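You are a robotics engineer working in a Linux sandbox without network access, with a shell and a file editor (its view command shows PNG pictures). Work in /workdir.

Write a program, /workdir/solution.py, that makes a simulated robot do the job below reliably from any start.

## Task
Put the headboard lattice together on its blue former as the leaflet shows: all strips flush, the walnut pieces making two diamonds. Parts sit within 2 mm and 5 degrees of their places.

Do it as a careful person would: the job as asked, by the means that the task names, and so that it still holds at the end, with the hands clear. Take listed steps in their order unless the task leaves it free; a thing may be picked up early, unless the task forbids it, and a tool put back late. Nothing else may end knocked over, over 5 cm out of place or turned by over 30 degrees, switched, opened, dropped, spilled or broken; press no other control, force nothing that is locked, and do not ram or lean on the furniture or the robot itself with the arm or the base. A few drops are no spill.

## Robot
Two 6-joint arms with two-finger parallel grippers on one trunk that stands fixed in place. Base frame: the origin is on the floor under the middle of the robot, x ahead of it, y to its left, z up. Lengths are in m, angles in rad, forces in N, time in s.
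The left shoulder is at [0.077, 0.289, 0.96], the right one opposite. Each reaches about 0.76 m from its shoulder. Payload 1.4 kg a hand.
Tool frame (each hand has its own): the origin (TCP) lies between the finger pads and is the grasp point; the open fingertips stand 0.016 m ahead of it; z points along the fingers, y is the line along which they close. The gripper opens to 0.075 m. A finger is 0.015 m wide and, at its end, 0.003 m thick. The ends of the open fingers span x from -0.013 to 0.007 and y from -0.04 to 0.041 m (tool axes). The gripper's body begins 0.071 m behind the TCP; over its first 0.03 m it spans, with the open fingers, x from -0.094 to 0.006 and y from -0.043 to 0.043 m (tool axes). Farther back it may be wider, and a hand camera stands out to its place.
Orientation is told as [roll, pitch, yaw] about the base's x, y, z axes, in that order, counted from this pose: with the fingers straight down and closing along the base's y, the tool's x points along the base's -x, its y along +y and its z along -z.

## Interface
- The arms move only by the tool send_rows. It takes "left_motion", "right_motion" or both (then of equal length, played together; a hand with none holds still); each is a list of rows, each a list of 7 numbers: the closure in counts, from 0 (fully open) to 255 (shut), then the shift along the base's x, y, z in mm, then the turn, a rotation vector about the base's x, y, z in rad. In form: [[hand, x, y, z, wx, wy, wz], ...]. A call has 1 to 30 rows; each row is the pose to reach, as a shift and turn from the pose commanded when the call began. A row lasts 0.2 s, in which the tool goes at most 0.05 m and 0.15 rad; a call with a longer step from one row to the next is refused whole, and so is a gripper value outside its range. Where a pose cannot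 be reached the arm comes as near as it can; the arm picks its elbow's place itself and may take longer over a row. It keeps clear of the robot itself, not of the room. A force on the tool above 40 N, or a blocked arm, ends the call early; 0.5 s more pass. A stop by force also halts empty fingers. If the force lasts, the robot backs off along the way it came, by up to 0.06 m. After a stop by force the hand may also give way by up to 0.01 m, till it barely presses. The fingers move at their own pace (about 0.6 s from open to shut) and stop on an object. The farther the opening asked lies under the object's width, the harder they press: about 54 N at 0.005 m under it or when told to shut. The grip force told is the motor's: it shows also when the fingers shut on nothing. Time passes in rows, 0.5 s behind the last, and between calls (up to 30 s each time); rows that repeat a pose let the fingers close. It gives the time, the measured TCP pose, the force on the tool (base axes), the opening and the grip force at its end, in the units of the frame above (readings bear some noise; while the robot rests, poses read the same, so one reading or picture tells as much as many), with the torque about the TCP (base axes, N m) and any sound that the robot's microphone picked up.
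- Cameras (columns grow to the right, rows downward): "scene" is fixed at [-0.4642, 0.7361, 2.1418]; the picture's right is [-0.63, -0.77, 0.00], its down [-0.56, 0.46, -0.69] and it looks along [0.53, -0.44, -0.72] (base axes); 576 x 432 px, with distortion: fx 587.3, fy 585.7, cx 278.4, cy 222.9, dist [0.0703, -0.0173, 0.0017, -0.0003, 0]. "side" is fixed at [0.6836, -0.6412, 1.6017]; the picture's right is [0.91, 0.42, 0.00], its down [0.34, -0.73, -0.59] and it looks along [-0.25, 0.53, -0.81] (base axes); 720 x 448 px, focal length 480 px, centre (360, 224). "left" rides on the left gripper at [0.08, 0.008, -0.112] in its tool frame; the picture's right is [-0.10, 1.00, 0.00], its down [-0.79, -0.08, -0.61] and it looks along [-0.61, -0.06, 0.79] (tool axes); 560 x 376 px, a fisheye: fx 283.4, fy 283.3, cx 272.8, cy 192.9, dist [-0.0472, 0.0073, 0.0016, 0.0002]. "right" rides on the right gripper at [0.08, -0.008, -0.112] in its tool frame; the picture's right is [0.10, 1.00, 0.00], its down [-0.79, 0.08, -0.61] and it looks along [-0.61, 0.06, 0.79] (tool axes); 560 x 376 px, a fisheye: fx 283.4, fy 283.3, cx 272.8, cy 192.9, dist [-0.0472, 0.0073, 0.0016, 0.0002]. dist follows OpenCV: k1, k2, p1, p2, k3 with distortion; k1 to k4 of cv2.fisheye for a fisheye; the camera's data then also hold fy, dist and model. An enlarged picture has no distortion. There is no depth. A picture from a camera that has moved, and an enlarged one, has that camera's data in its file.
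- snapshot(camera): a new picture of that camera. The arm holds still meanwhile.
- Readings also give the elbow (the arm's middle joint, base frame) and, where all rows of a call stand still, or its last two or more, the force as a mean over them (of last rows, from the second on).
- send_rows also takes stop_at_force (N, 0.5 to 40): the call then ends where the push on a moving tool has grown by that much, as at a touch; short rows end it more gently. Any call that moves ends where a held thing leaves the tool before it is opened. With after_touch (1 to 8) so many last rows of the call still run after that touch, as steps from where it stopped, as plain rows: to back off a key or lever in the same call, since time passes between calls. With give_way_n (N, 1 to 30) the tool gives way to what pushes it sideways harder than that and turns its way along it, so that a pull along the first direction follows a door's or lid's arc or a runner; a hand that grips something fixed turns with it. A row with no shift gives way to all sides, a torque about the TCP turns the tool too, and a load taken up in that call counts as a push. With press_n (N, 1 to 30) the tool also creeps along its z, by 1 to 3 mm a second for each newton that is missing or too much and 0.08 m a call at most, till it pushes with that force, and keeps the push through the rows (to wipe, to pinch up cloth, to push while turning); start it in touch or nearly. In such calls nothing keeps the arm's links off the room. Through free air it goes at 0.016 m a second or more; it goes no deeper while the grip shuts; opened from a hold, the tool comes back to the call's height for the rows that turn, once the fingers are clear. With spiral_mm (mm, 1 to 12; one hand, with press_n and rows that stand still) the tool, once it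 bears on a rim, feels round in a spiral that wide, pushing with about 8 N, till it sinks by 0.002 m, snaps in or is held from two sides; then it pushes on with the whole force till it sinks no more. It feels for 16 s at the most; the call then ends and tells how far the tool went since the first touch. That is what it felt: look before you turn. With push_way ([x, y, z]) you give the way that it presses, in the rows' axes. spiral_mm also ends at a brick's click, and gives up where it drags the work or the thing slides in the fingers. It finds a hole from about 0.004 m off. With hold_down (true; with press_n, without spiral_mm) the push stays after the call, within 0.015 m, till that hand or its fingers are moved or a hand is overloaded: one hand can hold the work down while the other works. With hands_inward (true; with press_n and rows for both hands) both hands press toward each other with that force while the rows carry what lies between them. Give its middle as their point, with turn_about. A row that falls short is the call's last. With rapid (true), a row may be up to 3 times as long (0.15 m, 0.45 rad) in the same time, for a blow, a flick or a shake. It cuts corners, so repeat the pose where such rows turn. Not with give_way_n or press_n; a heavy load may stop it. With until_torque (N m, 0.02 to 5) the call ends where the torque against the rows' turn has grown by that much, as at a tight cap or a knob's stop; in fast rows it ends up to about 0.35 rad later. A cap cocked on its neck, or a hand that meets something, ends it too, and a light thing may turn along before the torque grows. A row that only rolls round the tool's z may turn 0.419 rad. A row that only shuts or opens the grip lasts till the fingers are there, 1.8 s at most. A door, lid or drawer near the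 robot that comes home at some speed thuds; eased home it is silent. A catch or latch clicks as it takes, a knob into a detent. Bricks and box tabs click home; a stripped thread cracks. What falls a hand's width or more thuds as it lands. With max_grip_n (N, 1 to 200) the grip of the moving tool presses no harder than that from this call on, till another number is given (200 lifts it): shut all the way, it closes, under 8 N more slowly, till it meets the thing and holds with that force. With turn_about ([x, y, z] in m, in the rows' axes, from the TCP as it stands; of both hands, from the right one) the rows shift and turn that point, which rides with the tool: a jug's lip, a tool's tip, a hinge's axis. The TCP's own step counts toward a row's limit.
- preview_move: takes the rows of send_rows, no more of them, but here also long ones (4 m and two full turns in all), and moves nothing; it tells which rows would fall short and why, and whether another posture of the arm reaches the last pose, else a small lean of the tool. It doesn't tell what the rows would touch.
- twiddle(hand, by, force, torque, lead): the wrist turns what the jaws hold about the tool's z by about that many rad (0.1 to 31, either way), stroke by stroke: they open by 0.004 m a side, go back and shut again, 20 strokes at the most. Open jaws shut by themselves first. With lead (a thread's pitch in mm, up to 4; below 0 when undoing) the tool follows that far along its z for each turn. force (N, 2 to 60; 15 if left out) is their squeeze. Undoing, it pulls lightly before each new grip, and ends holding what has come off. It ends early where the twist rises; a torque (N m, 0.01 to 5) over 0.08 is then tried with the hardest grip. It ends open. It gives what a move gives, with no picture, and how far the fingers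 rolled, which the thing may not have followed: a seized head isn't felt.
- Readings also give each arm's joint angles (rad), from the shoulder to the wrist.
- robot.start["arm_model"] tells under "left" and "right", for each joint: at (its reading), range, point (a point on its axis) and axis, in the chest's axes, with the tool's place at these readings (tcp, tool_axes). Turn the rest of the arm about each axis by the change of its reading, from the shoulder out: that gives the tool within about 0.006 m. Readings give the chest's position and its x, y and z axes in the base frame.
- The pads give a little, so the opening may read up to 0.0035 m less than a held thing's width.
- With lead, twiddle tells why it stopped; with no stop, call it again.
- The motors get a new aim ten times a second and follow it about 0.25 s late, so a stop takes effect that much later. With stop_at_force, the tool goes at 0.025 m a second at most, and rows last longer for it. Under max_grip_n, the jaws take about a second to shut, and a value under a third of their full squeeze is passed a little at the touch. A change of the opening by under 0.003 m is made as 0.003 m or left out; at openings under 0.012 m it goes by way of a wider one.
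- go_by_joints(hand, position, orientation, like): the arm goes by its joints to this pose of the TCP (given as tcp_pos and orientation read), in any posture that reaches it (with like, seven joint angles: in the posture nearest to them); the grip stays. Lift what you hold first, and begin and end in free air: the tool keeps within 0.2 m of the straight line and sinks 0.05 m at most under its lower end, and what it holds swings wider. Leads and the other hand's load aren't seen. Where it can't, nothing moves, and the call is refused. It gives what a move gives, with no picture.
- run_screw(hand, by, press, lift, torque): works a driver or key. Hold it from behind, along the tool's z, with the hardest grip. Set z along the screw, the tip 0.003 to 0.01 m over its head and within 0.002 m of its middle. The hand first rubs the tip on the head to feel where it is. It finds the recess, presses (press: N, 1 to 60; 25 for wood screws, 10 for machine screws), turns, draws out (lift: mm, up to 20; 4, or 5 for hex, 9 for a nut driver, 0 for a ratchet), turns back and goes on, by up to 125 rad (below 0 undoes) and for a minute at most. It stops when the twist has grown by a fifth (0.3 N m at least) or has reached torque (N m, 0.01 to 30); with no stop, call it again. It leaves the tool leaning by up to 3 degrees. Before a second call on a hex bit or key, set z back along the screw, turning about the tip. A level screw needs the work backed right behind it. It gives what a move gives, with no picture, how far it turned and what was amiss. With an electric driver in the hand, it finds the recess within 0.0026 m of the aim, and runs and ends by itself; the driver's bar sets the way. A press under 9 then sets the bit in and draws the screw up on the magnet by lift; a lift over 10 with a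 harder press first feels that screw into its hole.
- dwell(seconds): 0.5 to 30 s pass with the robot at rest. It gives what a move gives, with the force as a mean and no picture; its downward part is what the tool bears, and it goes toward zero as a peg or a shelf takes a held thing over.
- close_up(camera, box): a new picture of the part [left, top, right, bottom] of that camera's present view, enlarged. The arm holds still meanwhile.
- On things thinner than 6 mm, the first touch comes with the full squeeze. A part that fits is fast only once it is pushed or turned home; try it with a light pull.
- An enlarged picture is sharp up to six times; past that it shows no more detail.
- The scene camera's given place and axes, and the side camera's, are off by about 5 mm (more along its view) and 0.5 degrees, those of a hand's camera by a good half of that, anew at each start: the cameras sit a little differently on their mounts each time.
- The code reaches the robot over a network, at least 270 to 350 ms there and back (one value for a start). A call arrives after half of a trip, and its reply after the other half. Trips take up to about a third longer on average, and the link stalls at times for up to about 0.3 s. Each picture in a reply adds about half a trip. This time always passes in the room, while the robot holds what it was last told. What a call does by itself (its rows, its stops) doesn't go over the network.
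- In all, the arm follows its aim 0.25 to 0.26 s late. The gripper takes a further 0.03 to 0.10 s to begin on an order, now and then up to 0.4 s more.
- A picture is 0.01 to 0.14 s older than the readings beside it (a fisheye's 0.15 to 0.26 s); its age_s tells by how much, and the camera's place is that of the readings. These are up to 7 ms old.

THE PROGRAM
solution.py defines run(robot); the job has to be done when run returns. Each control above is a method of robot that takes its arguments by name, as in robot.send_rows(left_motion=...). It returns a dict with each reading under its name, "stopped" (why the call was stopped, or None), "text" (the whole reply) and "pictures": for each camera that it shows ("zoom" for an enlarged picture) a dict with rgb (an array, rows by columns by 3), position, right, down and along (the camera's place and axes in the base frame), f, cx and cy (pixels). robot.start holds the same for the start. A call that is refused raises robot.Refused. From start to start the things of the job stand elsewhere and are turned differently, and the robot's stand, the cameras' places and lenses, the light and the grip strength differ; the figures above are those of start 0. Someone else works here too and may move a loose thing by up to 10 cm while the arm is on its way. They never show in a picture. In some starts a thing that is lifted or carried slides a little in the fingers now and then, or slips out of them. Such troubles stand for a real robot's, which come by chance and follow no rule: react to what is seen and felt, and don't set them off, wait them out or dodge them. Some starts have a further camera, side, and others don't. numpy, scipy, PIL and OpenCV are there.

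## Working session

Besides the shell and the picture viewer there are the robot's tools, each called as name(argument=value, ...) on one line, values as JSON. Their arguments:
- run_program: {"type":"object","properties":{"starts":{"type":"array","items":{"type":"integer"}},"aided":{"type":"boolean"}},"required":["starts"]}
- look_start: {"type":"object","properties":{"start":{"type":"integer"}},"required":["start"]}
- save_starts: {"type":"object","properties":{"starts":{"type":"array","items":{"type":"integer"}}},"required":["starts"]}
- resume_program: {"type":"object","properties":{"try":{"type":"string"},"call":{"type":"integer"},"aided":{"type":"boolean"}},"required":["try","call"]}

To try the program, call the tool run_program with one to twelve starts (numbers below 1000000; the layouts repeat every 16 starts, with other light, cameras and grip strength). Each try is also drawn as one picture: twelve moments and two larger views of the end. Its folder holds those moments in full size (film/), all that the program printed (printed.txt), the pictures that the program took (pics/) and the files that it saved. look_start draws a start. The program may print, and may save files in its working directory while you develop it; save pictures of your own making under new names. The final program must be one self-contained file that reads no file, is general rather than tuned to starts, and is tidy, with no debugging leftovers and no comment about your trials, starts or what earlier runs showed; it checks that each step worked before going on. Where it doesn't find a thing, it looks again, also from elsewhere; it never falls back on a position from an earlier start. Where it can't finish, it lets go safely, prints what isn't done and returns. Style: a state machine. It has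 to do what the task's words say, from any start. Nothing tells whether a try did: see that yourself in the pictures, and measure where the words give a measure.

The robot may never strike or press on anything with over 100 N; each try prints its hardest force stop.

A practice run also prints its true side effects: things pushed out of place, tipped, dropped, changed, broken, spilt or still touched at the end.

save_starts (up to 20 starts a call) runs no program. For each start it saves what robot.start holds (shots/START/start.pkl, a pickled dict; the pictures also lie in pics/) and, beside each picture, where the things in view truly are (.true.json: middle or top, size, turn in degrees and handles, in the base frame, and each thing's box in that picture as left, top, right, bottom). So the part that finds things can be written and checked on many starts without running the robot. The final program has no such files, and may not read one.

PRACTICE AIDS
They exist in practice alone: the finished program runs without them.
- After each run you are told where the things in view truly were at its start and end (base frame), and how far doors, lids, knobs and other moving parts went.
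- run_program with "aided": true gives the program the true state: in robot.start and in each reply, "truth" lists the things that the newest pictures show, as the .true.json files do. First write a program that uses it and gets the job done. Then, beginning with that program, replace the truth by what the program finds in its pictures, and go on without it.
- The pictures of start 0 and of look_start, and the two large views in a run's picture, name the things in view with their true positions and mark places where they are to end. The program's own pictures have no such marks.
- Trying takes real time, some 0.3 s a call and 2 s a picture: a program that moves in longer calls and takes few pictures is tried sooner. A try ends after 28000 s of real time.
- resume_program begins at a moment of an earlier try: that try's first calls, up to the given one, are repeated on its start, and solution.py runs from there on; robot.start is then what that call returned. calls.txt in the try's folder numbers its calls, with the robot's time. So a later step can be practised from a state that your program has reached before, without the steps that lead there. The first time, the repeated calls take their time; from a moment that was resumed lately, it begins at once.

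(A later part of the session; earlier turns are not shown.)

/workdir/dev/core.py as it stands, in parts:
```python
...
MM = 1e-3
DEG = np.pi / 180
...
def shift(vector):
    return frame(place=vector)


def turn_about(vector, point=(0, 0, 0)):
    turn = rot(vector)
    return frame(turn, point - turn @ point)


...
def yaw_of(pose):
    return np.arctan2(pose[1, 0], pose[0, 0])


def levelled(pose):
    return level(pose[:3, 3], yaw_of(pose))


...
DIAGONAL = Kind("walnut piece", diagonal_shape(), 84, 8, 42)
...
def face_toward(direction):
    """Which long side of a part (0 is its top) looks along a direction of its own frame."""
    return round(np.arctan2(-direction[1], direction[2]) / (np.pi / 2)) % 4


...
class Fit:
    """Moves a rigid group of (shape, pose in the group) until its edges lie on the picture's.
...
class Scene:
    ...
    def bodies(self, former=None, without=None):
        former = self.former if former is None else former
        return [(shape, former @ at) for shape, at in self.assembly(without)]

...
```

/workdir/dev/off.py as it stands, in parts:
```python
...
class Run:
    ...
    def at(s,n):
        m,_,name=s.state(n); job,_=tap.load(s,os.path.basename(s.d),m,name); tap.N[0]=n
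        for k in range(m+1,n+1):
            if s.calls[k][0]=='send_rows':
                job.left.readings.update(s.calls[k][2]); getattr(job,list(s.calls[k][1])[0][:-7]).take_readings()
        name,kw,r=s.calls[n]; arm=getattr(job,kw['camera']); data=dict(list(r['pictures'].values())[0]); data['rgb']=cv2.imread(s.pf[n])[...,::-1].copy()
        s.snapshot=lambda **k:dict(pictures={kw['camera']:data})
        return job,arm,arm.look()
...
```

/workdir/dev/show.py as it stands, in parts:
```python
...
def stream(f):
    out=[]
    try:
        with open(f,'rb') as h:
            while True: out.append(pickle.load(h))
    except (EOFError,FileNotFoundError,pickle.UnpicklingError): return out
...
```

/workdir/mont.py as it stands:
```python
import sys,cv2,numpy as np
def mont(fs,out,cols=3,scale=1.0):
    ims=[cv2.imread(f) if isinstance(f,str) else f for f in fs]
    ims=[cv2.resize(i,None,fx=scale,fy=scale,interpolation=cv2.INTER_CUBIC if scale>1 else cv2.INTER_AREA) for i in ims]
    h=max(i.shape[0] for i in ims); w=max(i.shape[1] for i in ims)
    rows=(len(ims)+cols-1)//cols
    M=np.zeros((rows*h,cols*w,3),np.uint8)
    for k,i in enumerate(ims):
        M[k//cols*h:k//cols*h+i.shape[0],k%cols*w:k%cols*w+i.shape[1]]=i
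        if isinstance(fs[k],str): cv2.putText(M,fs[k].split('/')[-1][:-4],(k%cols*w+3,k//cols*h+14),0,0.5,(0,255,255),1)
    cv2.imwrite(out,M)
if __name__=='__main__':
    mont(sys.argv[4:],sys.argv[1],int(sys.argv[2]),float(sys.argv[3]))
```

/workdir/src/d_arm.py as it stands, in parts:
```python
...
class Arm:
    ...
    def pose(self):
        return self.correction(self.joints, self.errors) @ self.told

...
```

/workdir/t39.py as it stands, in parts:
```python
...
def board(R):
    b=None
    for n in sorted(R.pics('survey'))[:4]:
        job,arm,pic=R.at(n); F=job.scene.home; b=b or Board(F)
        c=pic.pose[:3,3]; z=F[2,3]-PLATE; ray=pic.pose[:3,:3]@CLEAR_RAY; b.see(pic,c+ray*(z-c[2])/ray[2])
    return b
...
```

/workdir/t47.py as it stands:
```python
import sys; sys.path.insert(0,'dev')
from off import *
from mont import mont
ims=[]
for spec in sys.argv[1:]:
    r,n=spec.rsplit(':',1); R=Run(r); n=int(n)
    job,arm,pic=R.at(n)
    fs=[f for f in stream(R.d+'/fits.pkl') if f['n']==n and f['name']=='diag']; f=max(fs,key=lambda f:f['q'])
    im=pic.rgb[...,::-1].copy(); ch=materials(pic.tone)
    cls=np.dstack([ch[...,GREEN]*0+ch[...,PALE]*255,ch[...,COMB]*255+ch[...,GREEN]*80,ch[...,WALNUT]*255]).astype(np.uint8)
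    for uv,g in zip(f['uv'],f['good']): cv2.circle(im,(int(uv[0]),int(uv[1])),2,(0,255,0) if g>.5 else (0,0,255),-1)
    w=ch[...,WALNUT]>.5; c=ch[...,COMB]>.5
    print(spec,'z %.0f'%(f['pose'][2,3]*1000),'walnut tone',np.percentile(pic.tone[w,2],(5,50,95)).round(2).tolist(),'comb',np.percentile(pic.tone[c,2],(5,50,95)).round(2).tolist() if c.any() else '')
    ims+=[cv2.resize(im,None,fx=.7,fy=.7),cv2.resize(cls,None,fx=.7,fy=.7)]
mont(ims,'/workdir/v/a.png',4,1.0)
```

```bash
cd /workdir && sed -n 38,62p src/h_plan.py; cat src/d_arm.py
```

```text
            self.opening += 6 * MM + 8 * MM * abs(skew)
        point = np.array([along, 0, top / 2 - depth + 5.5 * MM * abs(np.sin(lean))])
        roll, turn = turn_about(X * face * np.pi / 2), turn_about((Z if lying else X) * skew, point)
        self.hold, self.approach = roll @ hand_pose(point, heading, lean), roll @ turn @ hand_pose(point, heading, lean)
        self.back = (roll @ turn)[:3, 2]
        self.cost = 0.3 * (lean / (35 * DEG) - 0.2) ** 2 + 0.3 * abs(along) / kind.length + 3 * abs(skew)

    def before(self, pose, distance):
        """The hand's pose on its way to a part at this pose."""
        return pose @ shift(self.back * distance) @ self.approach


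@functools.cache
def grasps(kind, face, shallow=False, skewed=False):
    """Ways to take a part by one of its four long sides; an upright long strip is taken by two notches."""
    if kind is LONG and face == 0:
        return [Grasp(kind, 0, along * MM, heading * DEG, lean, 9 * MM)
                for along in (-35, 35) for heading in (-90, 90) for lean in LEANS]
    depth, skews = (7.5, (30, 50)) if face % 2 else (9.5 if shallow or skewed or kind is SHORT else 13, (20, 35))
    tilts = itertools.product(LEANS[4::2], np.outer((1, -1), skews).ravel()) if skewed else itertools.product(LEANS, (0,))
    return [Grasp(kind, face, along * MM, heading, lean, depth * MM, skew * DEG) for lean, skew in tilts
            for along in ((0, -9, 9, -26, 26) if kind is DIAGONAL else (-35, 35)) for heading in (0, np.pi)]


def edge_points(bodies):

# ---------------------------------------------------------------- arms

JOINTS = [0, 1, 3, 4, 5, 6]
TIP = shift((0.5 * MM, 0, 16 * MM))       # from the TCP to the point between the fingertips
WIDE = 75 * MM
CARRYING_HEIGHT = 65 * MM                 # of the fingertips over the former's plate
STRAIGHT_ELBOW, LEAST_BEND = 0.24, 0.15
STIFFNESS = np.array([80, 80, 80, 10, 10, 10])     # of the joints, N m / rad
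# What is learnt about an arm: joint offsets, sag under load, base shift, camera tilt.
DOUBT = np.r_[np.full(6, 0.06), np.full(4, 0.1), np.full(3, 0.015), np.full(3, 0.007)]


def opening_for(width):
    """The opening that just clears what was held; in a long strip's notches there is little room."""
    return width + (6.5 if width > 0.05 else 10) * MM


def other_arm(arms, arm):
    return arms[1 - arms.index(arm)]


class Arm:
    """One arm. All poses are true poses of the point between the fingertips."""

    def __init__(self, robot, readings, side):
        self.robot, self.readings, self.side = robot, readings, side
        self.sign = 1 if side == "left" else -1
        model, chest = readings["arm_model"][side], np.array(readings["chest position"])
        self.home, self.limits = np.array(model["at"])[JOINTS], np.array(model["range"])[JOINTS]
        self.pivots, self.axes = np.array(model["point"])[JOINTS] + chest, unit(np.array(model["axis"])[JOINTS])
        self.home_pose = frame(nearest_turn(np.array(model["tool_axes"]).T), model["tcp"] + chest) @ TIP
        self.base = self.pivots[0]
        self.wrist = self.pivots[5] + self.axes[5] * ((self.pivots[4] - self.pivots[5]) @ self.axes[5])
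        self.take_readings()
        self.lens = Lens(readings["pictures"][side])
        self.picture_size = np.array(readings["pictures"][side]["rgb"].shape[1::-1])
        self.told_mount = inv(self.told) @ self.told_camera(readings["pictures"][side])
        self.errors, self.mount_shift, self.cast_of_light = np.zeros(len(DOUBT)), np.zeros(3), np.zeros(2)
        self.opening = WIDE

    # ---- kinematics

    def take_readings(self):
        turn = Rotation.from_euler("xyz", self.reading("orientation")).as_matrix()
        self.told = frame(turn, self.reading("tcp_pos")) @ hand_pose((0, 0, 0)) @ TIP
        self.joints = np.array(self.reading("joint angles"))[JOINTS]

    def reading(self, name):
        return self.readings[f"{self.side}_{name}"]

    @staticmethod
    def told_camera(data):
        return frame(nearest_turn(np.array([data["right"], data["down"], data["along"]]).T), data["position"])

    def chain(self, joints):
        pose, pivots, axes = np.eye(4), [], []
        for pivot, axis, angle in zip(self.pivots, self.axes, joints - self.home):
            pivots.append(apply(pose, pivot))
            axes.append(pose[:3, :3] @ axis)
            pose = pose @ turn_about(axis * angle, pivot)
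        return pose @ self.home_pose, np.array(pivots), np.array(axes)

    def slack(self, joints, errors, links=None):
        """How far the joints truly stand from their readings."""
        told, pivots, axes = links or self.chain(joints)
        load = (np.cross(apply(told, (-0.04, 0, -0.11)) - pivots, -Z) * axes).sum(1)
        return errors[:6] + np.r_[0, errors[6:10] * load[1:5], 0]

    def model(self, joints, errors):
        """The pose as read and the true pose at these joint readings, and the Jacobian."""
        told, pivots, axes = links = self.chain(joints)
        true = self.chain(joints + self.slack(joints, errors, links))[0]
        return told, shift(errors[10:13]) @ true, np.c_[np.cross(axes, told[:3, 3] - pivots), axes].T

    def correction(self, joints, errors):
        told, true, _ = self.model(joints, errors)
        return true @ inv(told)

    def mount(self, errors):
        return frame(rot(errors[13:16]), self.mount_shift) @ self.told_mount

    @property
    def pose(self):
        return self.correction(self.joints, self.errors) @ self.told

    def true_angles(self, goal):
        """The joints' true angles at a pose, or None where the arm is too short."""
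        (_, shoulder, _, elbow_end, _, _), (up, pitch, _, _, sway, spin) = self.pivots, self.axes
        finger = self.home_pose[:3, 2]
        wrist = apply(goal @ inv(self.home_pose), self.wrist) - self.errors[10:13] - self.base
        swing = angle_about(up, self.wrist - self.base, wrist)
        turn, wrist = rot(-swing * up) @ goal[:3, :3], rot(-swing * up) @ wrist
        tilt = angle_about(pitch, finger, turn[:, 2])
        turn = rot(-tilt * pitch) @ turn
        side = angle_about(sway, finger, turn[:, 2])
        roll = angle_about(spin, self.home_pose[:3, 1], rot(-side * sway) @ turn[:, 1])
        span = wrist + self.base - shoulder - rot(tilt * pitch) @ (self.wrist - elbow_end)
        upper, lower = np.diff(self.pivots[1:4], axis=0)
        cosine = (span @ span - upper @ upper - lower @ lower) / (2 * np.sqrt((upper @ upper) * (lower @ lower)))
        if abs(cosine) > np.cos(LEAST_BEND):
            return None
        bend = np.arccos(cosine) - angle_about(pitch, upper, lower)
        lift = angle_about(pitch, upper + rot(bend * pitch) @ lower, span)
        angles = self.home + (swing, lift, bend, tilt - lift - bend, side, roll)
        middle = self.limits.mean(1)
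        return (angles - middle + np.pi) % (2 * np.pi) - np.pi + middle

    def solve(self, goal):
        """The joint readings at a pose, or None."""
        angles = self.true_angles(goal)
        if angles is None:
            return None
        joints = angles - self.slack(angles - self.errors[:6], self.errors)
        return joints if (np.abs(joints - self.limits.mean(1)) < np.diff(self.limits).ravel() / 2 - 0.04).all() else None

    def strain(self, goal):
        """0 for an easy posture, about 1 close to the arm's limits, infinite where too little room is left."""
        angles = self.true_angles(goal)
        if angles is None:
            return np.inf
        bend, joints = angles[2] - STRAIGHT_ELBOW, angles - self.errors[:6]
        room = min((joints - self.limits[:, 0]).min(), (self.limits[:, 1] - joints).min())
        if bend < 0.3 or room < 0.1:
            return np.inf
        return max(0, 1.5 - bend / 0.6) ** 2 + max(0, 1.35 - room / 0.27) ** 2

    def pushing(self, pose, wrench):
        """The command under which the hand, if it is at this pose, pushes with this force and torque."""
        joints = self.solve(pose)
        joints = self.joints if joints is None else joints
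        told, _, jacobian = self.model(joints, self.errors)
        return pose @ inv(told) @ self.chain(joints + jacobian.T @ wrench / STIFFNESS)[0]

    # ---- motion

    def follow(self, goals):
        """Plays one row for each pose, as steps from where the hand stands."""
        joints, origin, poses = self.joints, self.told @ inv(TIP), []
        for goal in goals + goals[-1:]:
            reached = self.solve(goal)
            joints = joints if reached is None else reached
            last = poses[-1] if poses else origin
            step = gap(last, inv(self.correction(joints, self.errors)) @ goal @ inv(TIP))
            count = int(max(np.linalg.norm(step[:3]) / 0.045, np.linalg.norm(step[3:]) / 0.14)) + 1
            poses += [moved(last, step * (i + 1) / count) for i in range(count)]
        self.send_path([origin] + poses)

    def play(self, path):
        """Plays a path of commands whose first pose stands for the present command."""
        turn = inv(self.correction(self.joints, self.errors))
        self.send_path([turn @ pose @ inv(TIP) for pose in path])

    def send_path(self, poses):
        for first in range(0, len(poses) - 1, 30):
            self.send([gap(poses[first], pose) for pose in poses[first + 1:first + 31]])

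    def send(self, steps):
        closure = float(np.clip(255 * (1 - self.opening / WIDE), 0, 255))
        rows = [[closure, *map(float, step[:3] / MM), *map(float, step[3:])] for step in steps]
        reply = self.robot.send_rows(**{f"{self.side}_motion": rows})
        self.readings.update(reply)
        self.take_readings()
        if reply["stopped"]:
            raise Trouble(f"the {self.side} arm was stopped: {reply['stopped']}")
        short = re.search(r"out of reach.*?row (\d+).*?short by ([\d.]+) m", reply["text"])
        if short and float(short[2]) + np.linalg.norm((steps[-1] - steps[int(short[1]) - 1])[:3]) > 0.01:
            raise Trouble(f"the {self.side} arm does not reach that far")

    def glide(self, goal, pace=15 * MM):
        """Goes straight to a pose, by about pace in a row."""
        self.follow(line(self.pose, goal, pace))

    def settle(self, goal, within=1.0 * MM, pace=6 * MM, tries=4):
        """Goes straight to a pose and makes up for what the soft joints leave."""
        for _ in range(tries):
            if apart(self.pose, goal) < within:
                break
            self.glide(goal, pace)

    def raised(self, pose, floor):
        """The pose lifted to a height; if need be, it is also drawn in and leant toward the arm's base."""
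        if floor <= pose[2, 3]:
            return pose
        pose, inward = shift(Z * (floor - pose[2, 3])) @ pose, unit((self.base - pose[:3, 3]) * (1, 1, 0))
        poses = (moved(pose, np.r_[inward * 0.01, np.cross(Z, inward) * 0.04] * k) for k in range(6))
        return next((eased for eased in poses if self.strain(eased) < np.inf), pose)

    def rise(self, height):
        self.glide(self.raised(self.pose, self.pose[2, 3] + height), 8 * MM)

    def sink(self):
        """Goes down until the hand, or what it holds, bears on something."""
        height = np.inf
        while self.pose[2, 3] < height - 3 * MM:
            height = self.pose[2, 3]
            self.glide(shift(-Z * 7 * MM) @ self.pose, 3 * MM)

    def travel(self, goal, floor):
        """Goes to a pose by way of the joints, crossing over no lower than floor."""
        start = self.pose
        first, last = self.raised(start, floor), self.raised(goal, floor)
        begin, end = self.solve(first), self.solve(last)
        if end is None:
            raise Trouble(f"a pose is out of the {self.side} arm's reach")
        begin, path = self.joints if begin is None else begin, []
        count = int(max(np.abs(end - begin).max() / 0.09, np.linalg.norm(gap(first, last)[:3]) / 0.03)) + 2
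        for share in 0.5 - 0.5 * np.cos(np.linspace(0, np.pi, count + 1)[1:]):
            pose = self.model(begin + share * (end - begin), self.errors)[1]
            pose[2, 3] = max(pose[2, 3], first[2, 3] + share * (last[2, 3] - first[2, 3]))
            path.append(pose)
        self.follow(line(start, first, 0.02) + path + line(last, goal, 0.02))

    def grip(self, opening):
        self.opening = opening
        self.send([np.zeros(6)] * 2)
        return self.reading("gripper_width")

    def let_go(self, width, rest):
        """Opens a little, takes off what push is left by going to a pose, and rises."""
        self.grip(opening_for(width))
        self.settle(rest, 2.5 * MM, 3 * MM, 1)
        self.rise(0.045)

    # ---- sight

    def look(self, points=None):
        """A picture; given points that fill little of the view, an enlarged one of them."""
        box = None
        if points is not None:
            pixels = self.lens.project(apply(inv(self.pose @ self.mount(self.errors)), points))
            low, high = np.clip([pixels.min(0) - 25, pixels.max(0) + 25], 0, self.picture_size)
            if 10 < (high - low).min() and (high - low).max() < 280:
                half = max((high - low).max(), 150) / 2
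                middle = np.clip((low + high) / 2, half, self.picture_size - half)
                box = [int(edge) for edge in np.r_[middle - half, middle + half]]
        if box:
            data = self.robot.close_up(camera=self.side, box=box)["pictures"]["zoom"]
        else:
            data = self.robot.snapshot(camera=self.side)["pictures"][self.side]
        self.told = self.told_camera(data) @ inv(self.told_mount)
        pose = self.pose
        hand = hand_shape(self.reading("gripper_width")), pose
        return Picture(data["rgb"], Lens(data), pose @ self.mount(self.errors), hand, self.cast_of_light)

    def sighting_pose(self, target, distance, yaw, lean, roll=0.0, ray=None):
        """The hand's pose from which the camera sees a point this far off, along a ray of its own or past the fingertips."""
        way = unit(-self.told_mount[:3, 3] if ray is None else self.told_mount[:3, :3] @ ray)
        return hand_pose(target, yaw, lean, roll) @ shift(-self.told_mount[:3, 3] - way * distance)

    def bearing(self, point):
        return np.arctan2(point[1] - self.base[1], point[0] - self.base[0])
```

```bash
cd /workdir && cat src/g_seat.py; cat src/b_shapes.py
```

```text
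# ---------------------------------------------------------------- seating by touch

class Seating:
    """Guides a held part into its place, along the walls that it meets.

    A stance tells, in the place's frame (mm, degrees, N), where the part's underside is meant to be and how
    hard it is to push: x along it, ya, za and yb, zb at its two bearing points a and b, and its roll.
    signs mirrors the frame, which chooses the end that goes in first and the side that it comes from.
    """

    NAMES = ("x", "ya", "za", "yb", "zb", "roll", "fx", "fya", "fza", "fyb", "fzb")

    def __init__(self, scene, load, at, signs=(1, 1)):
        self.scene, self.load, self.arm, self.at = scene, load, load.arm, at
        self.place, self.mirror = scene.former @ at, np.diag([*signs, 1.0, 1.0])
        self.points = np.array([(side * load.kind.bearing, 0, -HEIGHT / 2 * MM) for side in (1, -1)])
        self.stance = np.zeros(len(self.NAMES))

    def hand_at(self, stance):
        x, ya, za, yb, zb = np.array(stance[:5]) * MM
        slope, foot = np.array([0, zb - za, ya - yb]) / (2 * self.load.kind.bearing), self.points.mean(0)
        pose = shift((x, (ya + yb) / 2, (za + zb) / 2)) @ turn_about(slope, foot) @ turn_about(X * stance[5] * DEG, foot)
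        return self.place @ self.mirror @ pose @ self.mirror @ self.load.hold

    def stance_at(self, hand):
        pose = self.mirror @ inv(self.place) @ hand @ inv(self.load.hold) @ self.mirror
        a, b = (apply(pose, self.points) - self.points) / MM
        return np.r_[(a[0] + b[0]) / 2, a[1:], b[1:], np.arctan2(pose[2, 1], pose[2, 2]) / DEG]

    @property
    def now(self):
        """Where the part has got to."""
        return types.SimpleNamespace(**dict(zip(self.NAMES, self.stance_at(self.arm.pose))))

    def command(self, stance):
        hand = self.hand_at(stance)
        forces = np.array([stance[6:9], (0, *stance[9:])]) @ (self.place @ self.mirror)[:3, :3].T
        levers = apply(hand @ inv(self.load.hold) @ self.mirror, self.points) - hand[:3, 3]
        return self.arm.pushing(hand, np.r_[forces.sum(0), np.cross(levers, forces).sum(0)])

    def play(self, *moves):
        """Plays moves of (rows, changes of the stance) in one go."""
        path = [self.command(self.stance)]
        for rows, changes in moves:
            begin, end = self.stance, self.stance.copy()
            end[[self.NAMES.index(name) for name in changes]] = list(changes.values())
            path += [self.command(stance) for stance in np.linspace(begin, end, rows + 1)[1:]]
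            self.stance = end
        self.arm.play(path + path[-1:] * 2)

    def look(self):
        """Sees anew where the place is and how the part sits in the fingers."""
        self.load.check()
        picture = self.arm.look()
        former = self.scene.see_former(picture, [self.load.body])
        self.scene.see_hold(picture, self.load, former)
        self.place = former @ self.at

    def hover(self, *stance):
        """Comes down to a stance in free air, ending on the way down so that the joints' friction is always the same."""
        above = shift(Z * 12 * MM)
        self.arm.travel(above @ self.hand_at(stance), self.scene.former[2, 3] + CARRYING_HEIGHT)
        self.look()
        self.arm.settle(above @ self.hand_at(stance), 4 * MM, 2 * MM, 2)
        self.arm.glide(self.hand_at(stance), 2 * MM)
        self.stance = np.r_[self.stance_at(self.arm.pose), np.zeros(5)]

    def until(self, done, searches, astray=lambda now: False):
        """Plays one list of moves after the other until the part has got where it should, or else backs out."""
        for moves in searches:
            self.play(*moves)
            if not self.load.held or astray(self.now):
                break
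            if done(self.now):
                return
        self.play((8, dict(zip(self.NAMES, np.r_[self.stance_at(self.arm.pose), np.zeros(5)]))), (12, dict(za=40, zb=40)))
        raise Trouble(f"the {self.load.kind.name} does not go in")

    def lower_by(self, excess):
        """Corrects the hold by what touch tells: the part's ends are this much lower, along the line of sight."""
        hand = self.arm.pose
        command, stance = self.hand_at(self.stance), self.stance_at(hand)
        sight = apply(self.mirror @ inv(self.place), [self.load.pose[:3, 3], apply(hand, self.arm.told_mount[:3, 3])])
        along, _, up = sight[1] - sight[0]
        stance[[0, 2, 4]] -= np.r_[np.mean(excess) * np.clip(along / up, -0.7, 0.7), excess]
        self.load.hold = self.load.hold @ inv(self.hand_at(stance)) @ hand
        self.stance[:6] = self.stance_at(command)

    def nudges(self):
        """Moves that work the part along under a light push, harder where it sticks, and back once it is past its place."""
        way, force = 1, 2.0
        for _ in range(9):
            now = self.now
            way = -way if way * now.x > 5 else way
            yield [(8, dict(x=now.x + 4 * way, za=now.za - 1.5, zb=now.zb - 1.5, fx=way * force)), (3, {}),
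                   (5, dict(za=now.za - 4, zb=now.zb - 4, fx=0))]
            force = min(force + (abs(self.now.x - now.x) < 2.5), 5.5)

    def push_home(self):
        """Presses the part down, rocking it while it sticks, and lets go."""
        easy = dict(x=0, ya=0, yb=0, za=0, zb=0, roll=0, fx=0, fya=0, fyb=0, fza=-0.5, fzb=-0.5)
        rocking = [(5, dict(fx=side, fya=side / 2, fyb=side / 2, roll=side, fza=-2.5, fzb=-2.5)) for side in (-1.5, 1.5)]
        self.until(lambda now: max(now.za, now.zb) < 4.5, (
            [(8, dict(easy, fza=-1.5, fzb=-1.5)), (4, easy)],
            [*rocking, (5, easy)],
            [*rocking, *rocking, (5, easy)]))
        self.arm.let_go(self.load.width, shift(Z * 1 * MM) @ self.hand_at(np.zeros(6)))

    def long_strip(self):
        """One end is swept into its slot and pushed to the slot's root, then the other is swept in."""
        self.hover(-7, -5, 16, -5, 28, -6)
        ease = 6, dict(ya=0, za=3, roll=-4, fya=0)
        self.until(lambda now: now.za < 5.5, (
            [(6, dict(x=-7, ya=-5, za=8, yb=-5, zb=20, roll=-6, fza=-1)), (14, dict(ya=2, za=5, fya=1.2)), ease],
            [(14, dict(ya=4, roll=-6, fya=2.5)), ease],
            [(20, dict(ya=-4, roll=3, fya=-2.5)), ease]))
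        ease = 6, dict(yb=0, zb=3, roll=-1, fyb=0, fx=1.5)
        self.until(lambda now: now.zb < 5.5, (
            [(10, dict(x=0.5, za=2, zb=16, fza=-0.5, fx=2.5)), (8, dict(zb=9, fzb=-1.0)),
             (16, dict(yb=2, zb=6, fyb=1.8)), ease],
            [(16, dict(yb=4, roll=-4, fyb=3, fx=3.5)), ease],
            [(22, dict(yb=-4, roll=3, fyb=-3, fx=3.5)), ease]))

    def short_strip(self):
        """It is swept sideways into the long strips' notches, then slid along until its own notches drop."""
        self.hover(-11, -4, 26, -4, 26, -5)
        ease = 6, dict(ya=0, yb=0, za=11, zb=10, roll=0, fya=0, fyb=0)
        self.until(lambda now: now.za + now.zb < 2 * 17, (
            [(6, dict(x=-11, ya=-4, yb=-4, za=19, zb=19, roll=-5, fza=-0.7, fzb=-0.7)),
             (16, dict(ya=2, yb=2, za=15, zb=15, fya=1, fyb=1)), (4, dict(roll=-1, za=12, zb=12)), ease],
            [(8, dict(ya=3, yb=0, roll=-3, fya=2, fyb=0)), (10, dict(ya=0, yb=3, fya=0, fyb=2)), ease],
            [(18, dict(ya=-3, yb=-3, roll=3, fya=-1.5, fyb=-1.5)), ease]))
        self.lower_by(np.clip(np.array([self.now.za, self.now.zb]) - HEIGHT / 2, -2, 5))
        sweep = [(4, dict(za=9, zb=9)), (18, dict(x=1, za=8, zb=7, fx=2.5)), (5, dict(x=0, za=4, zb=4, fx=0))]
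        self.until(lambda now: now.za + now.zb < 2 * 6, itertools.chain([sweep], self.nudges()))

    def diagonal(self):
        """One point is dipped into the cell and pushed into its corner, then the other is swung over its own."""
        self.hover(-12, 0, 28, -2, 28, 0)
        self.play((8, dict(x=-12, ya=0, yb=-2, za=17, zb=17, roll=0, fzb=-1.3)), (2, {}))
        self.lower_by(np.full(2, np.clip(self.now.zb - HEIGHT + 0.8, -6, 7)))
        self.until(lambda now: now.za < 17, (
            [(8, dict(x=-11, za=12, zb=19, roll=-3, fzb=-0.5))], [(8, dict(x=-19, za=11))]))
        ease = 7, dict(x=0, yb=0, za=8, zb=10, roll=0, fx=0.3, fyb=0, fza=-0.5, fzb=-1.5)

        def corner(side, push):
            return [(14, dict(x=2 * push, yb=-2 * side, za=13, zb=19, roll=-3 * side, fx=push, fza=0, fzb=-0.5))]

        def swing(side, push):
            return [(4, dict(x=3, za=12, zb=16, fx=0.6 * push, fzb=-1.5)),
                    (16, dict(yb=push * side, fyb=(push - 1.5) * side / 2)), ease]

        self.until(lambda now: now.zb < 15, (corner(1, 2.5), swing(1, 2), [(6, dict(za=4, zb=7, fzb=-2))],
                                             corner(-1, 3.5), swing(-1, 3), corner(1, 4.5), swing(1, 4)),
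                   astray=lambda now: now.x > 8 or now.za > 17.5)


def push(arm, goal, force, way=np.zeros(3)):
    """Comes down at a pose until it bears, presses harder by a force, goes along a way as far as it gets, and rises."""
    arm.glide(shift(Z * 4 * MM) @ goal, 3 * MM)
    arm.sink()
    start, command = arm.pose, arm.pushing(arm.pose, np.r_[-Z * force, 0, 0, 0])
    arm.play([start, *line(start, command, 3 * MM), command, command])
    for _ in range(8):
        left = gap(arm.pose, shift(way) @ start)[:3] @ unit(way)
        if left > 2 * MM:
            before, command = command, shift(unit(way) * min(0.7 * left, 0.02)) @ command
            arm.play([before, *line(before, command, 2 * MM), command])
    arm.play([command, *line(command, shift(Z * 0.025) @ arm.pose, 3 * MM)])


def drag(arm, goal, lever, most):
    """Slides the former over the board with the force that this takes, up to most; lever leads to its middle."""
    start, step = arm.pose, gap(arm.pose, goal)
    length, way = np.linalg.norm(step[:3]), unit(step[:3])
    wrench = np.r_[way, np.cross(lever * (1, 1, 0), way)]
    stance = np.zeros(2)

    def go(distance, force):
        rows = int(abs(distance - stance[0]) / (4 * MM) + abs(force - stance[1]) / 0.6) + 2
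        path = [arm.pushing(moved(start, step * d / length), wrench * f) for d, f in np.linspace(stance, (distance, force), rows)]
        arm.play(path + path[-1:] * 2)
        stance[:] = distance, force
        return gap(start, arm.pose)[:3] @ way

    done, force = 0.0, 4.0
    while done < length - 6 * MM and force < most:
        before, done = done, go(min(done + 8 * MM, length), force)
        force += 1 if done - before < 4 * MM else -1 if done - before > 15 * MM else 0
    go(done - 3 * MM, 0)


# ---------------------------------------------------------------- shapes (sizes in mm)

OTHER, BLUE, COMB, PALE, WALNUT, GREEN, HAND = range(7)
PITCH, NOTCH, HEIGHT = 70, 10.5, 20


class Shape:
    """Convex solids for casting rays at, and points along the edges for fitting."""

    def __init__(self):
        self.faces, self.stuff, self.corners = [], [], np.zeros((0, 3))
        self.points, self.ways = np.zeros((0, 3)), np.zeros((0, 3))

    def solid(self, corners, stuff):
        corners = np.array(corners, float) * MM
        faces = np.unique(ConvexHull(corners).equations.round(7), axis=0)
        self.faces.append(np.resize(faces, (8, 4)))
        self.stuff.append(stuff)
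        self.corners = np.vstack([self.corners, corners])

    def box(self, xs, ys, zs, stuff):
        self.solid(list(itertools.product(xs, ys, zs)), stuff)

    def outline(self, polygon, axis, low, high):
        """Adds the edges of a polygon drawn out along an axis; returns its corners."""
        a, b = (np.insert(np.array(polygon, float), axis, end, 1) for end in (low, high))
        for i in range(len(a)):
            for start, end in ((a[i - 1], a[i]), (b[i - 1], b[i]), (a[i], b[i])):
                length = np.linalg.norm(end - start)
                count = max(1, round((length - 2) / (1.3 if length < 7 else 2 if length < 30 else 3.2)))
                along = 1 + (length - 2) * (np.arange(count) + 0.5) / count
                way = (end - start) / length
                self.points = np.vstack([self.points, (start + along[:, None] * way) * MM])
                self.ways = np.vstack([self.ways, np.tile(way, (count, 1))])
        return np.vstack([a, b])


def teeth(length, notches, width):
    """From where to where the wood stands between evenly spaced notches."""
    middles = (np.arange(notches) - (notches - 1) / 2) * PITCH
    ends = np.r_[-length / 2, np.c_[middles - width / 2, middles + width / 2].ravel(), length / 2]
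    return ends.reshape(-1, 2)


def toothed(spans, root, tip, back):
    """The polygon of a comb-like profile."""
    zigzag = [p for a, b in spans for p in ((a, root), (a, tip), (b, tip), (b, root))]
    return [(spans[-1][1], back), (spans[0][0], back)] + zigzag[1:-1]


def strip_shape(length, notches, side):
    shape, spans, top = Shape(), teeth(length, notches, NOTCH), side * HEIGHT / 2
    shape.box((-length / 2, length / 2), (-5, 5), (-top, 0), PALE)
    for span in spans:
        shape.box(span, (-5, 5), (0, top), PALE)
    shape.outline(toothed(spans, 0, top, -top), 1, -5, 5)
    return shape


def diagonal_shape(length=84, width=8):
    shape, a, b = Shape(), length / 2, width / 2
    polygon = [(a, 0), (a - b, b), (b - a, b), (-a, 0), (b - a, -b), (a - b, -b)]
    shape.solid(shape.outline(polygon, 2, -HEIGHT / 2, HEIGHT / 2), WALNUT)
    return shape


def former_shape():
    """The origin is the middle of the plate's top; the combs lie at both ends of y."""
    shape, spans = Shape(), teeth(187.6, 3, 10.8)
    shape.solid(shape.outline([(-95, -180), (95, -180), (95, 180), (-95, 180)], 2, -24, 0), BLUE)
    for end in (1, -1):
        tip, root, back = end * 150.2, end * 165.5, end * 180
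        shape.box((spans[0][0], spans[-1][1]), (root, back), (0, 9), COMB)
        for span in spans:
            shape.box(span, (tip, root), (0, 9), COMB)
        shape.outline(toothed(spans, root, tip, back), 2, 0, 9)
    return shape


@functools.cache
def hand_shape(opening):
    """A little more than the gripper hides; the origin lies between the fingertips."""
    shape, half = Shape(), opening / MM / 2
    sections = [(1.5, -6.5, 4), (-20, -22.5, 8), (-75, -75, 32)]
    for side, part in itertools.product((1, -1), (sections[:2], sections[1:])):
        shape.solid([(x, side * (half + y), z) for z, back, thick in part
                     for x in (7.5, back) for y in (-1.5, thick)], HAND)
    shape.box((-95, 9), (-60, 60), (-130, -74), HAND)
    return shape


class Kind:
    """A sort of part; its attitudes are the (height, roll) in which it can rest."""

    def __init__(self, name, shape, length, width, bearing):
        self.name, self.shape, self.stuff = name, shape, shape.stuff[0]
        self.length, self.width, self.bearing = length * MM, width * MM, bearing * MM
        self.attitudes = [((width if face % 2 else HEIGHT) * MM, turn_about(-X * face * np.pi / 2))
                          for face in range(2 if self.stuff == WALNUT else 4)]


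LONG = Kind("long strip", strip_shape(330, 5, 1), 330, 10, 165)
SHORT = Kind("short strip", strip_shape(190, 3, -1), 190, 10, 70)
DIAGONAL = Kind("walnut piece", diagonal_shape(), 84, 8, 42)
FORMER = former_shape()


def face_toward(direction):
    """Which long side of a part (0 is its top) looks along a direction of its own frame."""
    return round(np.arctan2(-direction[1], direction[2]) / (np.pi / 2)) % 4


def cast(bodies, rays):
    """Distance, material and surface normal where rays from the origin first meet a body."""
    far = 9.0
    distance, stuff, normal = np.full(len(rays), far), np.zeros(len(rays), int), np.zeros_like(rays)
    for shape, pose in bodies:
        near = np.flatnonzero(pierce_box(shape.corners.min(0), shape.corners.max(0), pose, rays))
        if not len(near):
            continue
        faces = np.array(shape.faces)
        normals = faces[..., :3] @ pose[:3, :3].T
        slope = np.tensordot(rays[near], normals, (1, 2)) + 1e-12
        depth = (normals @ pose[:3, 3] - faces[..., 3]) / slope
        enter, leave = np.where(slope < 0, depth, -far), np.where(slope > 0, depth, far).min(2)
        face, enter = enter.argmax(2), enter.max(2)
        enter = np.where((enter > 0) & (enter < leave), enter, far)
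        solid = enter.argmin(1)
        rows = np.flatnonzero(enter.min(1) < distance[near])
        solid, hit = solid[rows], near[rows]
        distance[hit], stuff[hit] = enter[rows, solid], np.array(shape.stuff)[solid]
        normal[hit] = normals[solid, face[rows, solid]]
    return distance, stuff, normal


def pierce_box(low, high, pose, rays):
    origin, ways = inv(pose)[:3, 3], rays @ pose[:3, :3] + 1e-12
    a, b = (low - origin) / ways, (high - origin) / ways
    return np.minimum(a, b).max(1) <= np.maximum(a, b).min(1)
```

```bash
cd /workdir && python t47.py 042:49:512 042:49:515 045:61:429 045:61:443 && cat t45.py t46.py && cat dev/sol_resume.py dev/sol_full.py dev/resume.txt
```

```text
042:49:512 z 738 walnut tone [3.84, 4.31, 4.67] comb [4.43, 5.36, 5.55]
042:49:515 z 735 walnut tone [3.81, 4.28, 4.72] comb [4.41, 5.39, 5.59]
045:61:429 z 738 walnut tone [3.65, 4.09, 4.44] comb [4.41, 4.83, 5.08]
045:61:443 z 755 walnut tone [3.69, 4.24, 4.49] comb [4.41, 4.86, 5.03]
import sys; sys.path.insert(0,'dev')
from off import *
import tap,core,glob
from core import *
for spec in sys.argv[1:]:
    r,n=spec.rsplit(':',1); R=Run(r)
    job,st=tap.load(R,r.replace(':','_start'),int(n),'choose')
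    pl=job.planner(); sc=job.scene
    for part in sc.loose:
        if face_toward(part.pose[2])%2:
            ways=pl.taking(part.kind,part.pose)
            print(spec,tap.P3(part.pose),'beyond %.1f'%(sc.board.beyond(part.pose[:3,3])*1000),'room',[round(pl.edge_room(part.kind,part.pose,g)*1000,1) for c,a,g in ways[:3]])
            w=pl.nudging(part,pl.slides); print('   ',w and (round(w[0],2),w[1].side,w[2][:3,3]*1000,w[2][:3,2],w[3]*1000))
import sys; sys.path.insert(0,'dev')
from off import *
for spec in sys.argv[1:]:
    r,n=spec.rsplit(':',1); R=Run(r); n=int(n)
    job,arm,pic=R.at(n)
    fs=[f for f in stream(R.d+'/fits.pkl') if f['n']==n and f['name']=='diag']; f=max(fs,key=lambda f:f['q']); pose=f['pose']
    b=job.scene.board; p=pose[:3,3]+Z*5*MM; out=b.outward(p)
    steps=np.arange(0,40,1.)*MM
    grid=p-np.outer(steps,out)[None]+np.outer(np.linspace(-20,20,9)*MM,np.cross(Z,out))[:,None]
    tone,stuff=pic.plan_view(grid); g=materials(tone)[...,GREEN]*(stuff!=HAND)
    pts=spot_board(pic,p); d=(p[:2]-pts)@out[:2]; near=np.abs((p[:2]-pts)@np.cross(Z,out)[:2])<0.02
    print(spec,'q%.2f'%f['q'],'beyond %.1f'%(b.beyond(p)*1000),'spot %.1f'%(d[near].min()*1000 if near.any() else -1),''.join(str(min(9,int(v*10))) for v in g.mean(0)))
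import sys; sys.path.insert(0,'/workdir/dev')
from tap import *
# resume.txt: lines of run call state halt-state
@guard
def run(robot):
    start=os.getcwd().split('_')[-1]
    RUN,CALL,STATE,END=[l.split() for l in open('/workdir/dev/resume.txt') if l.split()[0].endswith('_'+start)][0]
    job,state=load(robot,RUN,int(CALL),STATE); count=[0]; first=[1]
    def halt(job,name,err):
        count[0]+=err is not None
        if first: first.pop(); return False
        return count[0]>=5 or name==END
    HALT[0]=halt
    job.run(state)
import sys; sys.path.insert(0,'/workdir/dev')
from tap import *
@guard
def run(robot):
    count=[0]
    def halt(job,name,err):
        count[0]+=err is not None
        return count[0]>=7
    HALT[0]=halt
    core.Job(robot).run()
042_start49 509 choose hand_over
042_start61 427 choose hand_over
042_start56 429 choose hand_over
042_start57 426 choose hand_over
042_start59 336 seat check
```

View /workdir/v/a.png

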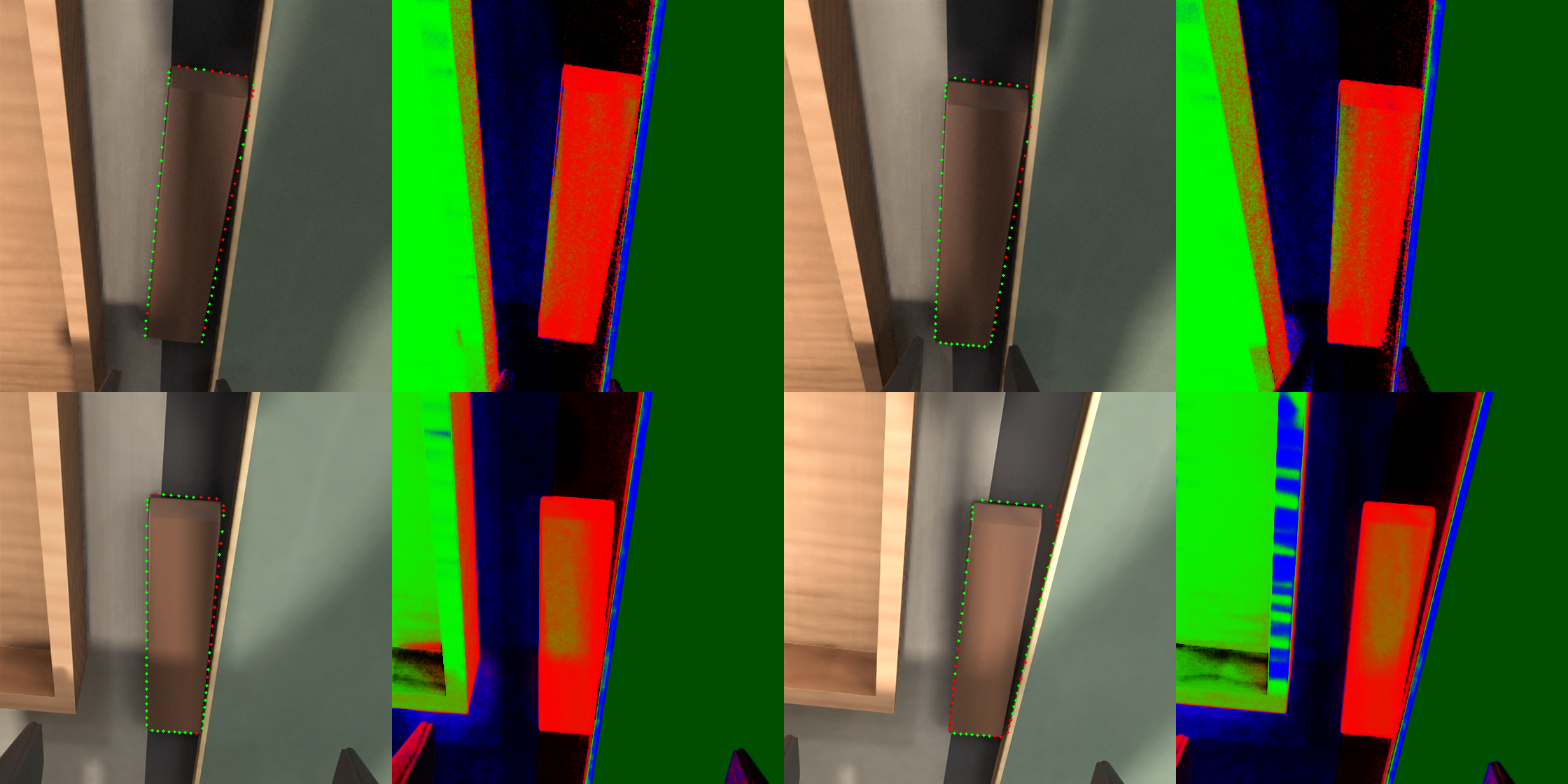

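```bash
cd /workdir && sed -n 1,200p dev/tap.py | grep -n "fits.pkl" -B12 -A8 | head -70; cat src/a_geom.py | grep -n "^def " 
```

```text
27-                if 'out of reach' in k: say('#%d'%N[0],'REACH',r[k])
28-            return r
29-        return call
30-N=[0]; CLOCK=[0]; VERBOSE=[False]
31-NAME={id(core.FORMER):'former',id(core.LONG.shape):'long',id(core.SHORT.shape):'short',id(core.DIAGONAL.shape):'diag'}
32-LAST=[None]
33-_init=core.Fit.__init__
34-def init(self,picture,group,guess,doubt,others=(),radius=12):
35-    t=time.process_time(); _init(self,picture,group,guess,doubt,others,radius)
36-    d=core.gap(guess,self.pose); R=guess[:3,:3]; name=NAME.get(id(group[0][0]),'?'); LAST.append(self); del LAST[:-30]
37-    if VERBOSE[0]: say('#%d'%N[0],'fit',name,'q %.2f n %d'%(self.quality,self.count),'at',self.pose[:3,3]*1000,'d',R.T@d[:3]*1000,np.degrees(R.T@d[3:]),'%.2fs'%(time.process_time()-t))
38-    if self.count:
39:        with open('fits.pkl','ab') as f: pickle.dump(dict(n=N[0],name=name,q=self.quality,uv=self.pixels.astype(np.float32),good=self.good.astype(np.float32),seen=self.seen,pose=self.pose,cam=picture.pose,hand=picture.hand[1]),f)
40-core.Fit.__init__=init
41-def guard(fn):
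42-    def run(robot):
43-        try: fn(Tap(robot))
44-        except Halt: pass
45-        except BaseException: say(traceback.format_exc()); raise
46-    return run
47-class Halt(BaseException): pass
26:def rot(vector):
30:def rotvec(matrix):
34:def frame(turn=np.eye(3), place=(0, 0, 0)):
40:def shift(vector):
44:def turn_about(vector, point=(0, 0, 0)):
49:def inv(pose):
53:def apply(pose, points):
57:def unit(vectors):
61:def angle_about(axis, start, end):
66:def nearest_turn(matrix):
71:def gap(pose, goal):
76:def moved(pose, step):
81:def apart(pose, other):
87:def line(start, goal, pace):
93:def level(place, yaw=0.0):
97:def yaw_of(pose):
101:def levelled(pose):
105:def hand_pose(place, yaw=0.0, lean=0.0, roll=0.0):
```

```bash
cd /workdir && cat > t48.py <<'EOF'
import sys; sys.path.insert(0,'dev')
from off import *
from mont import mont
ims=[]
def desc(job,f):
    b=job.scene.board; p=f.pose
    return 'q%.2f z%.0f xy %.0f %.0f yaw%.1f pitch%.1f roll%.1f'%(f.quality,p[2,3]*1000,p[0,3]*1000,p[1,3]*1000,yaw_of(p)/DEG,np.degrees(np.arcsin(p[2,0])),np.degrees(np.arcsin(p[2,2])))
for spec in sys.argv[1:]:
    r,n=spec.rsplit(':',1); R=Run(r); n=int(n)
    job,arm,pic=R.at(n)
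    fs=[f for f in stream(R.d+'/fits.pkl') if f['n']==n and f['name']=='diag']; f=max(fs,key=lambda f:f['q'])
    known=job.scene.bodies(); pose=f['pose'].copy()
    eye=pic.pose[:3,3]; z=job.scene.board.pose[2,3]-0.005
    pose[:3,3]=eye+(pose[:3,3]-eye)*(z-eye[2])/(pose[2,3]-eye[2])
    guess=levelled(pose)@turn_about(-X*face_toward(pose[2])*np.pi/2)
    print(spec,'run q%.2f z%.0f'%(f['q'],f['pose'][2,3]*1000),'focal',pic.lens.focal[0].round())
    doubt=(0.01, 0.008, 0.008, 0.05, 0.1, 0.1)
    a=Fit(pic,[(DIAGONAL.shape,np.eye(4))],guess,doubt,known); print('   plain ',desc(job,a))
    side=np.cross(Z,levelled(pose)[:3,0])
    for rad in (3,5):
        bs=[Fit(pic,[(DIAGONAL.shape,np.eye(4))],shift(side*y*MM)@guess,doubt,known,rad) for y in (-4,-2,0,2,4)]
        b=max(bs,key=lambda f:f.quality); print('   rad',rad,desc(job,b),[round(x.quality,2) for x in bs])
    im=pic.rgb[...,::-1].copy()
    for uv,g in zip(b.pixels,b.good): cv2.circle(im,(int(uv[0]),int(uv[1])),2,(0,255,0) if g>.5 else (0,0,255),-1)
    ims.append(cv2.resize(im,(392,392)))
mont(ims,'/workdir/v/a.png',4,1.0)
EOF
python t48.py 042:49:512 042:49:515 042:49:587 042:49:592 042:49:634 045:61:429 045:61:443 045:61:462
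```

```text
042:49:512 run q0.71 z738 focal 719.0
   plain  q0.68 z737 xy 501 -367 yaw-3.1 pitch0.3 roll0.5
   rad 3 q0.58 z736 xy 505 -367 yaw-3.2 pitch0.7 roll0.2 [np.float64(0.02), np.float64(0.58), np.float64(0.57), np.float64(0.4), np.float64(0.49)]
   rad 5 q0.70 z737 xy 501 -367 yaw-3.2 pitch0.1 roll0.5 [np.float64(0.68), np.float64(0.7), np.float64(0.55), np.float64(0.67), np.float64(0.57)]
042:49:515 run q0.79 z735 focal 648.0
   plain  q0.76 z734 xy 501 -366 yaw-3.2 pitch-2.3 roll0.4
   rad 3 q0.79 z734 xy 501 -366 yaw-3.2 pitch-2.3 roll0.4 [np.float64(0.2), np.float64(0.78), np.float64(0.79), np.float64(0.3), np.float64(0.63)]
   rad 5 q0.78 z734 xy 501 -366 yaw-3.2 pitch-2.3 roll0.5 [np.float64(0.2), np.float64(0.78), np.float64(0.78), np.float64(0.77), np.float64(0.62)]
042:49:587 run q0.68 z737 focal 762.0
   plain  q0.82 z735 xy 600 -360 yaw1.4 pitch-2.8 roll-0.0
   rad 3 q0.72 z737 xy 596 -361 yaw1.1 pitch-0.0 roll-0.4 [np.float64(0.16), np.float64(0.72), np.float64(0.68), np.float64(0.67), np.float64(0.23)]
   rad 5 q0.75 z736 xy 598 -360 yaw1.3 pitch-2.0 roll-0.2 [np.float64(0.16), np.float64(0.68), np.float64(0.75), np.float64(0.67), np.float64(0.67)]
042:49:592 run q0.89 z733 focal 855.0
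   plain  q0.88 z733 xy 605 -362 yaw1.3 pitch-6.0 roll0.1
   rad 3 q0.86 z734 xy 600 -362 yaw1.2 pitch-1.9 roll-0.0 [np.float64(0.02), np.float64(0.69), np.float64(0.86), np.float64(0.81), np.float64(0.03)]
   rad 5 q0.87 z734 xy 600 -362 yaw1.2 pitch-1.9 roll-0.0 [np.float64(0.87), np.float64(0.86), np.float64(0.86), np.float64(0.86), np.float64(0.86)]
042:49:634 run q0.45 z740 focal 774.0
   plain  q0.47 z730 xy 615 -361 yaw-0.9 pitch0.2 roll-0.6
   rad 3 q0.48 z730 xy 615 -361 yaw-0.9 pitch0.2 roll-0.5 [np.float64(0.48), np.float64(0.48), np.float64(0.44), np.float64(0.29), np.float64(0.27)]
   rad 5 q0.50 z730 xy 615 -362 yaw-0.9 pitch0.1 roll-0.5 [np.float64(0.5), np.float64(0.5), np.float64(0.48), np.float64(0.28), np.float64(0.28)]
045:61:429 run q0.72 z738 focal 854.0
   plain  q0.65 z733 xy 521 -472 yaw3.0 pitch0.4 roll0.1
   rad 3 q0.72 z737 xy 519 -472 yaw2.9 pitch-1.9 roll0.1 [np.float64(0.12), np.float64(0.69), np.float64(0.72), np.float64(0.52), np.float64(0.5)]
   rad 5 q0.67 z737 xy 519 -472 yaw2.9 pitch-1.9 roll0.1 [np.float64(0.64), np.float64(0.67), np.float64(0.65), np.float64(0.5), np.float64(0.52)]
045:61:443 run q0.69 z755 focal 851.0
   plain  q0.46 z733 xy 522 -469 yaw1.1 pitch-0.7 roll-0.5
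   rad 3 q0.57 z729 xy 523 -471 yaw3.2 pitch0.2 roll-0.4 [np.float64(0.57), np.float64(0.57), np.float64(0.57), np.float64(0.43), np.float64(0.44)]
   rad 5 q0.57 z729 xy 523 -471 yaw3.2 pitch0.3 roll-0.3 [np.float64(0.57), np.float64(0.56), np.float64(0.57), np.float64(0.44), np.float64(0.43)]
045:61:462 run q0.68 z766 focal 867.0
   plain  q0.57 z729 xy 524 -473 yaw3.5 pitch-0.3 roll-0.5
   rad 3 q0.58 z729 xy 524 -473 yaw3.5 pitch-0.2 roll-0.5 [np.float64(0.57), np.float64(0.58), np.float64(0.5), np.float64(0.43), np.float64(0.43)]
   rad 5 q0.58 z729 xy 524 -473 yaw3.5 pitch-0.2 roll-0.6 [np.float64(0.58), np.float64(0.57), np.float64(0.58), np.float64(0.43), np.float64(0.42)]
```

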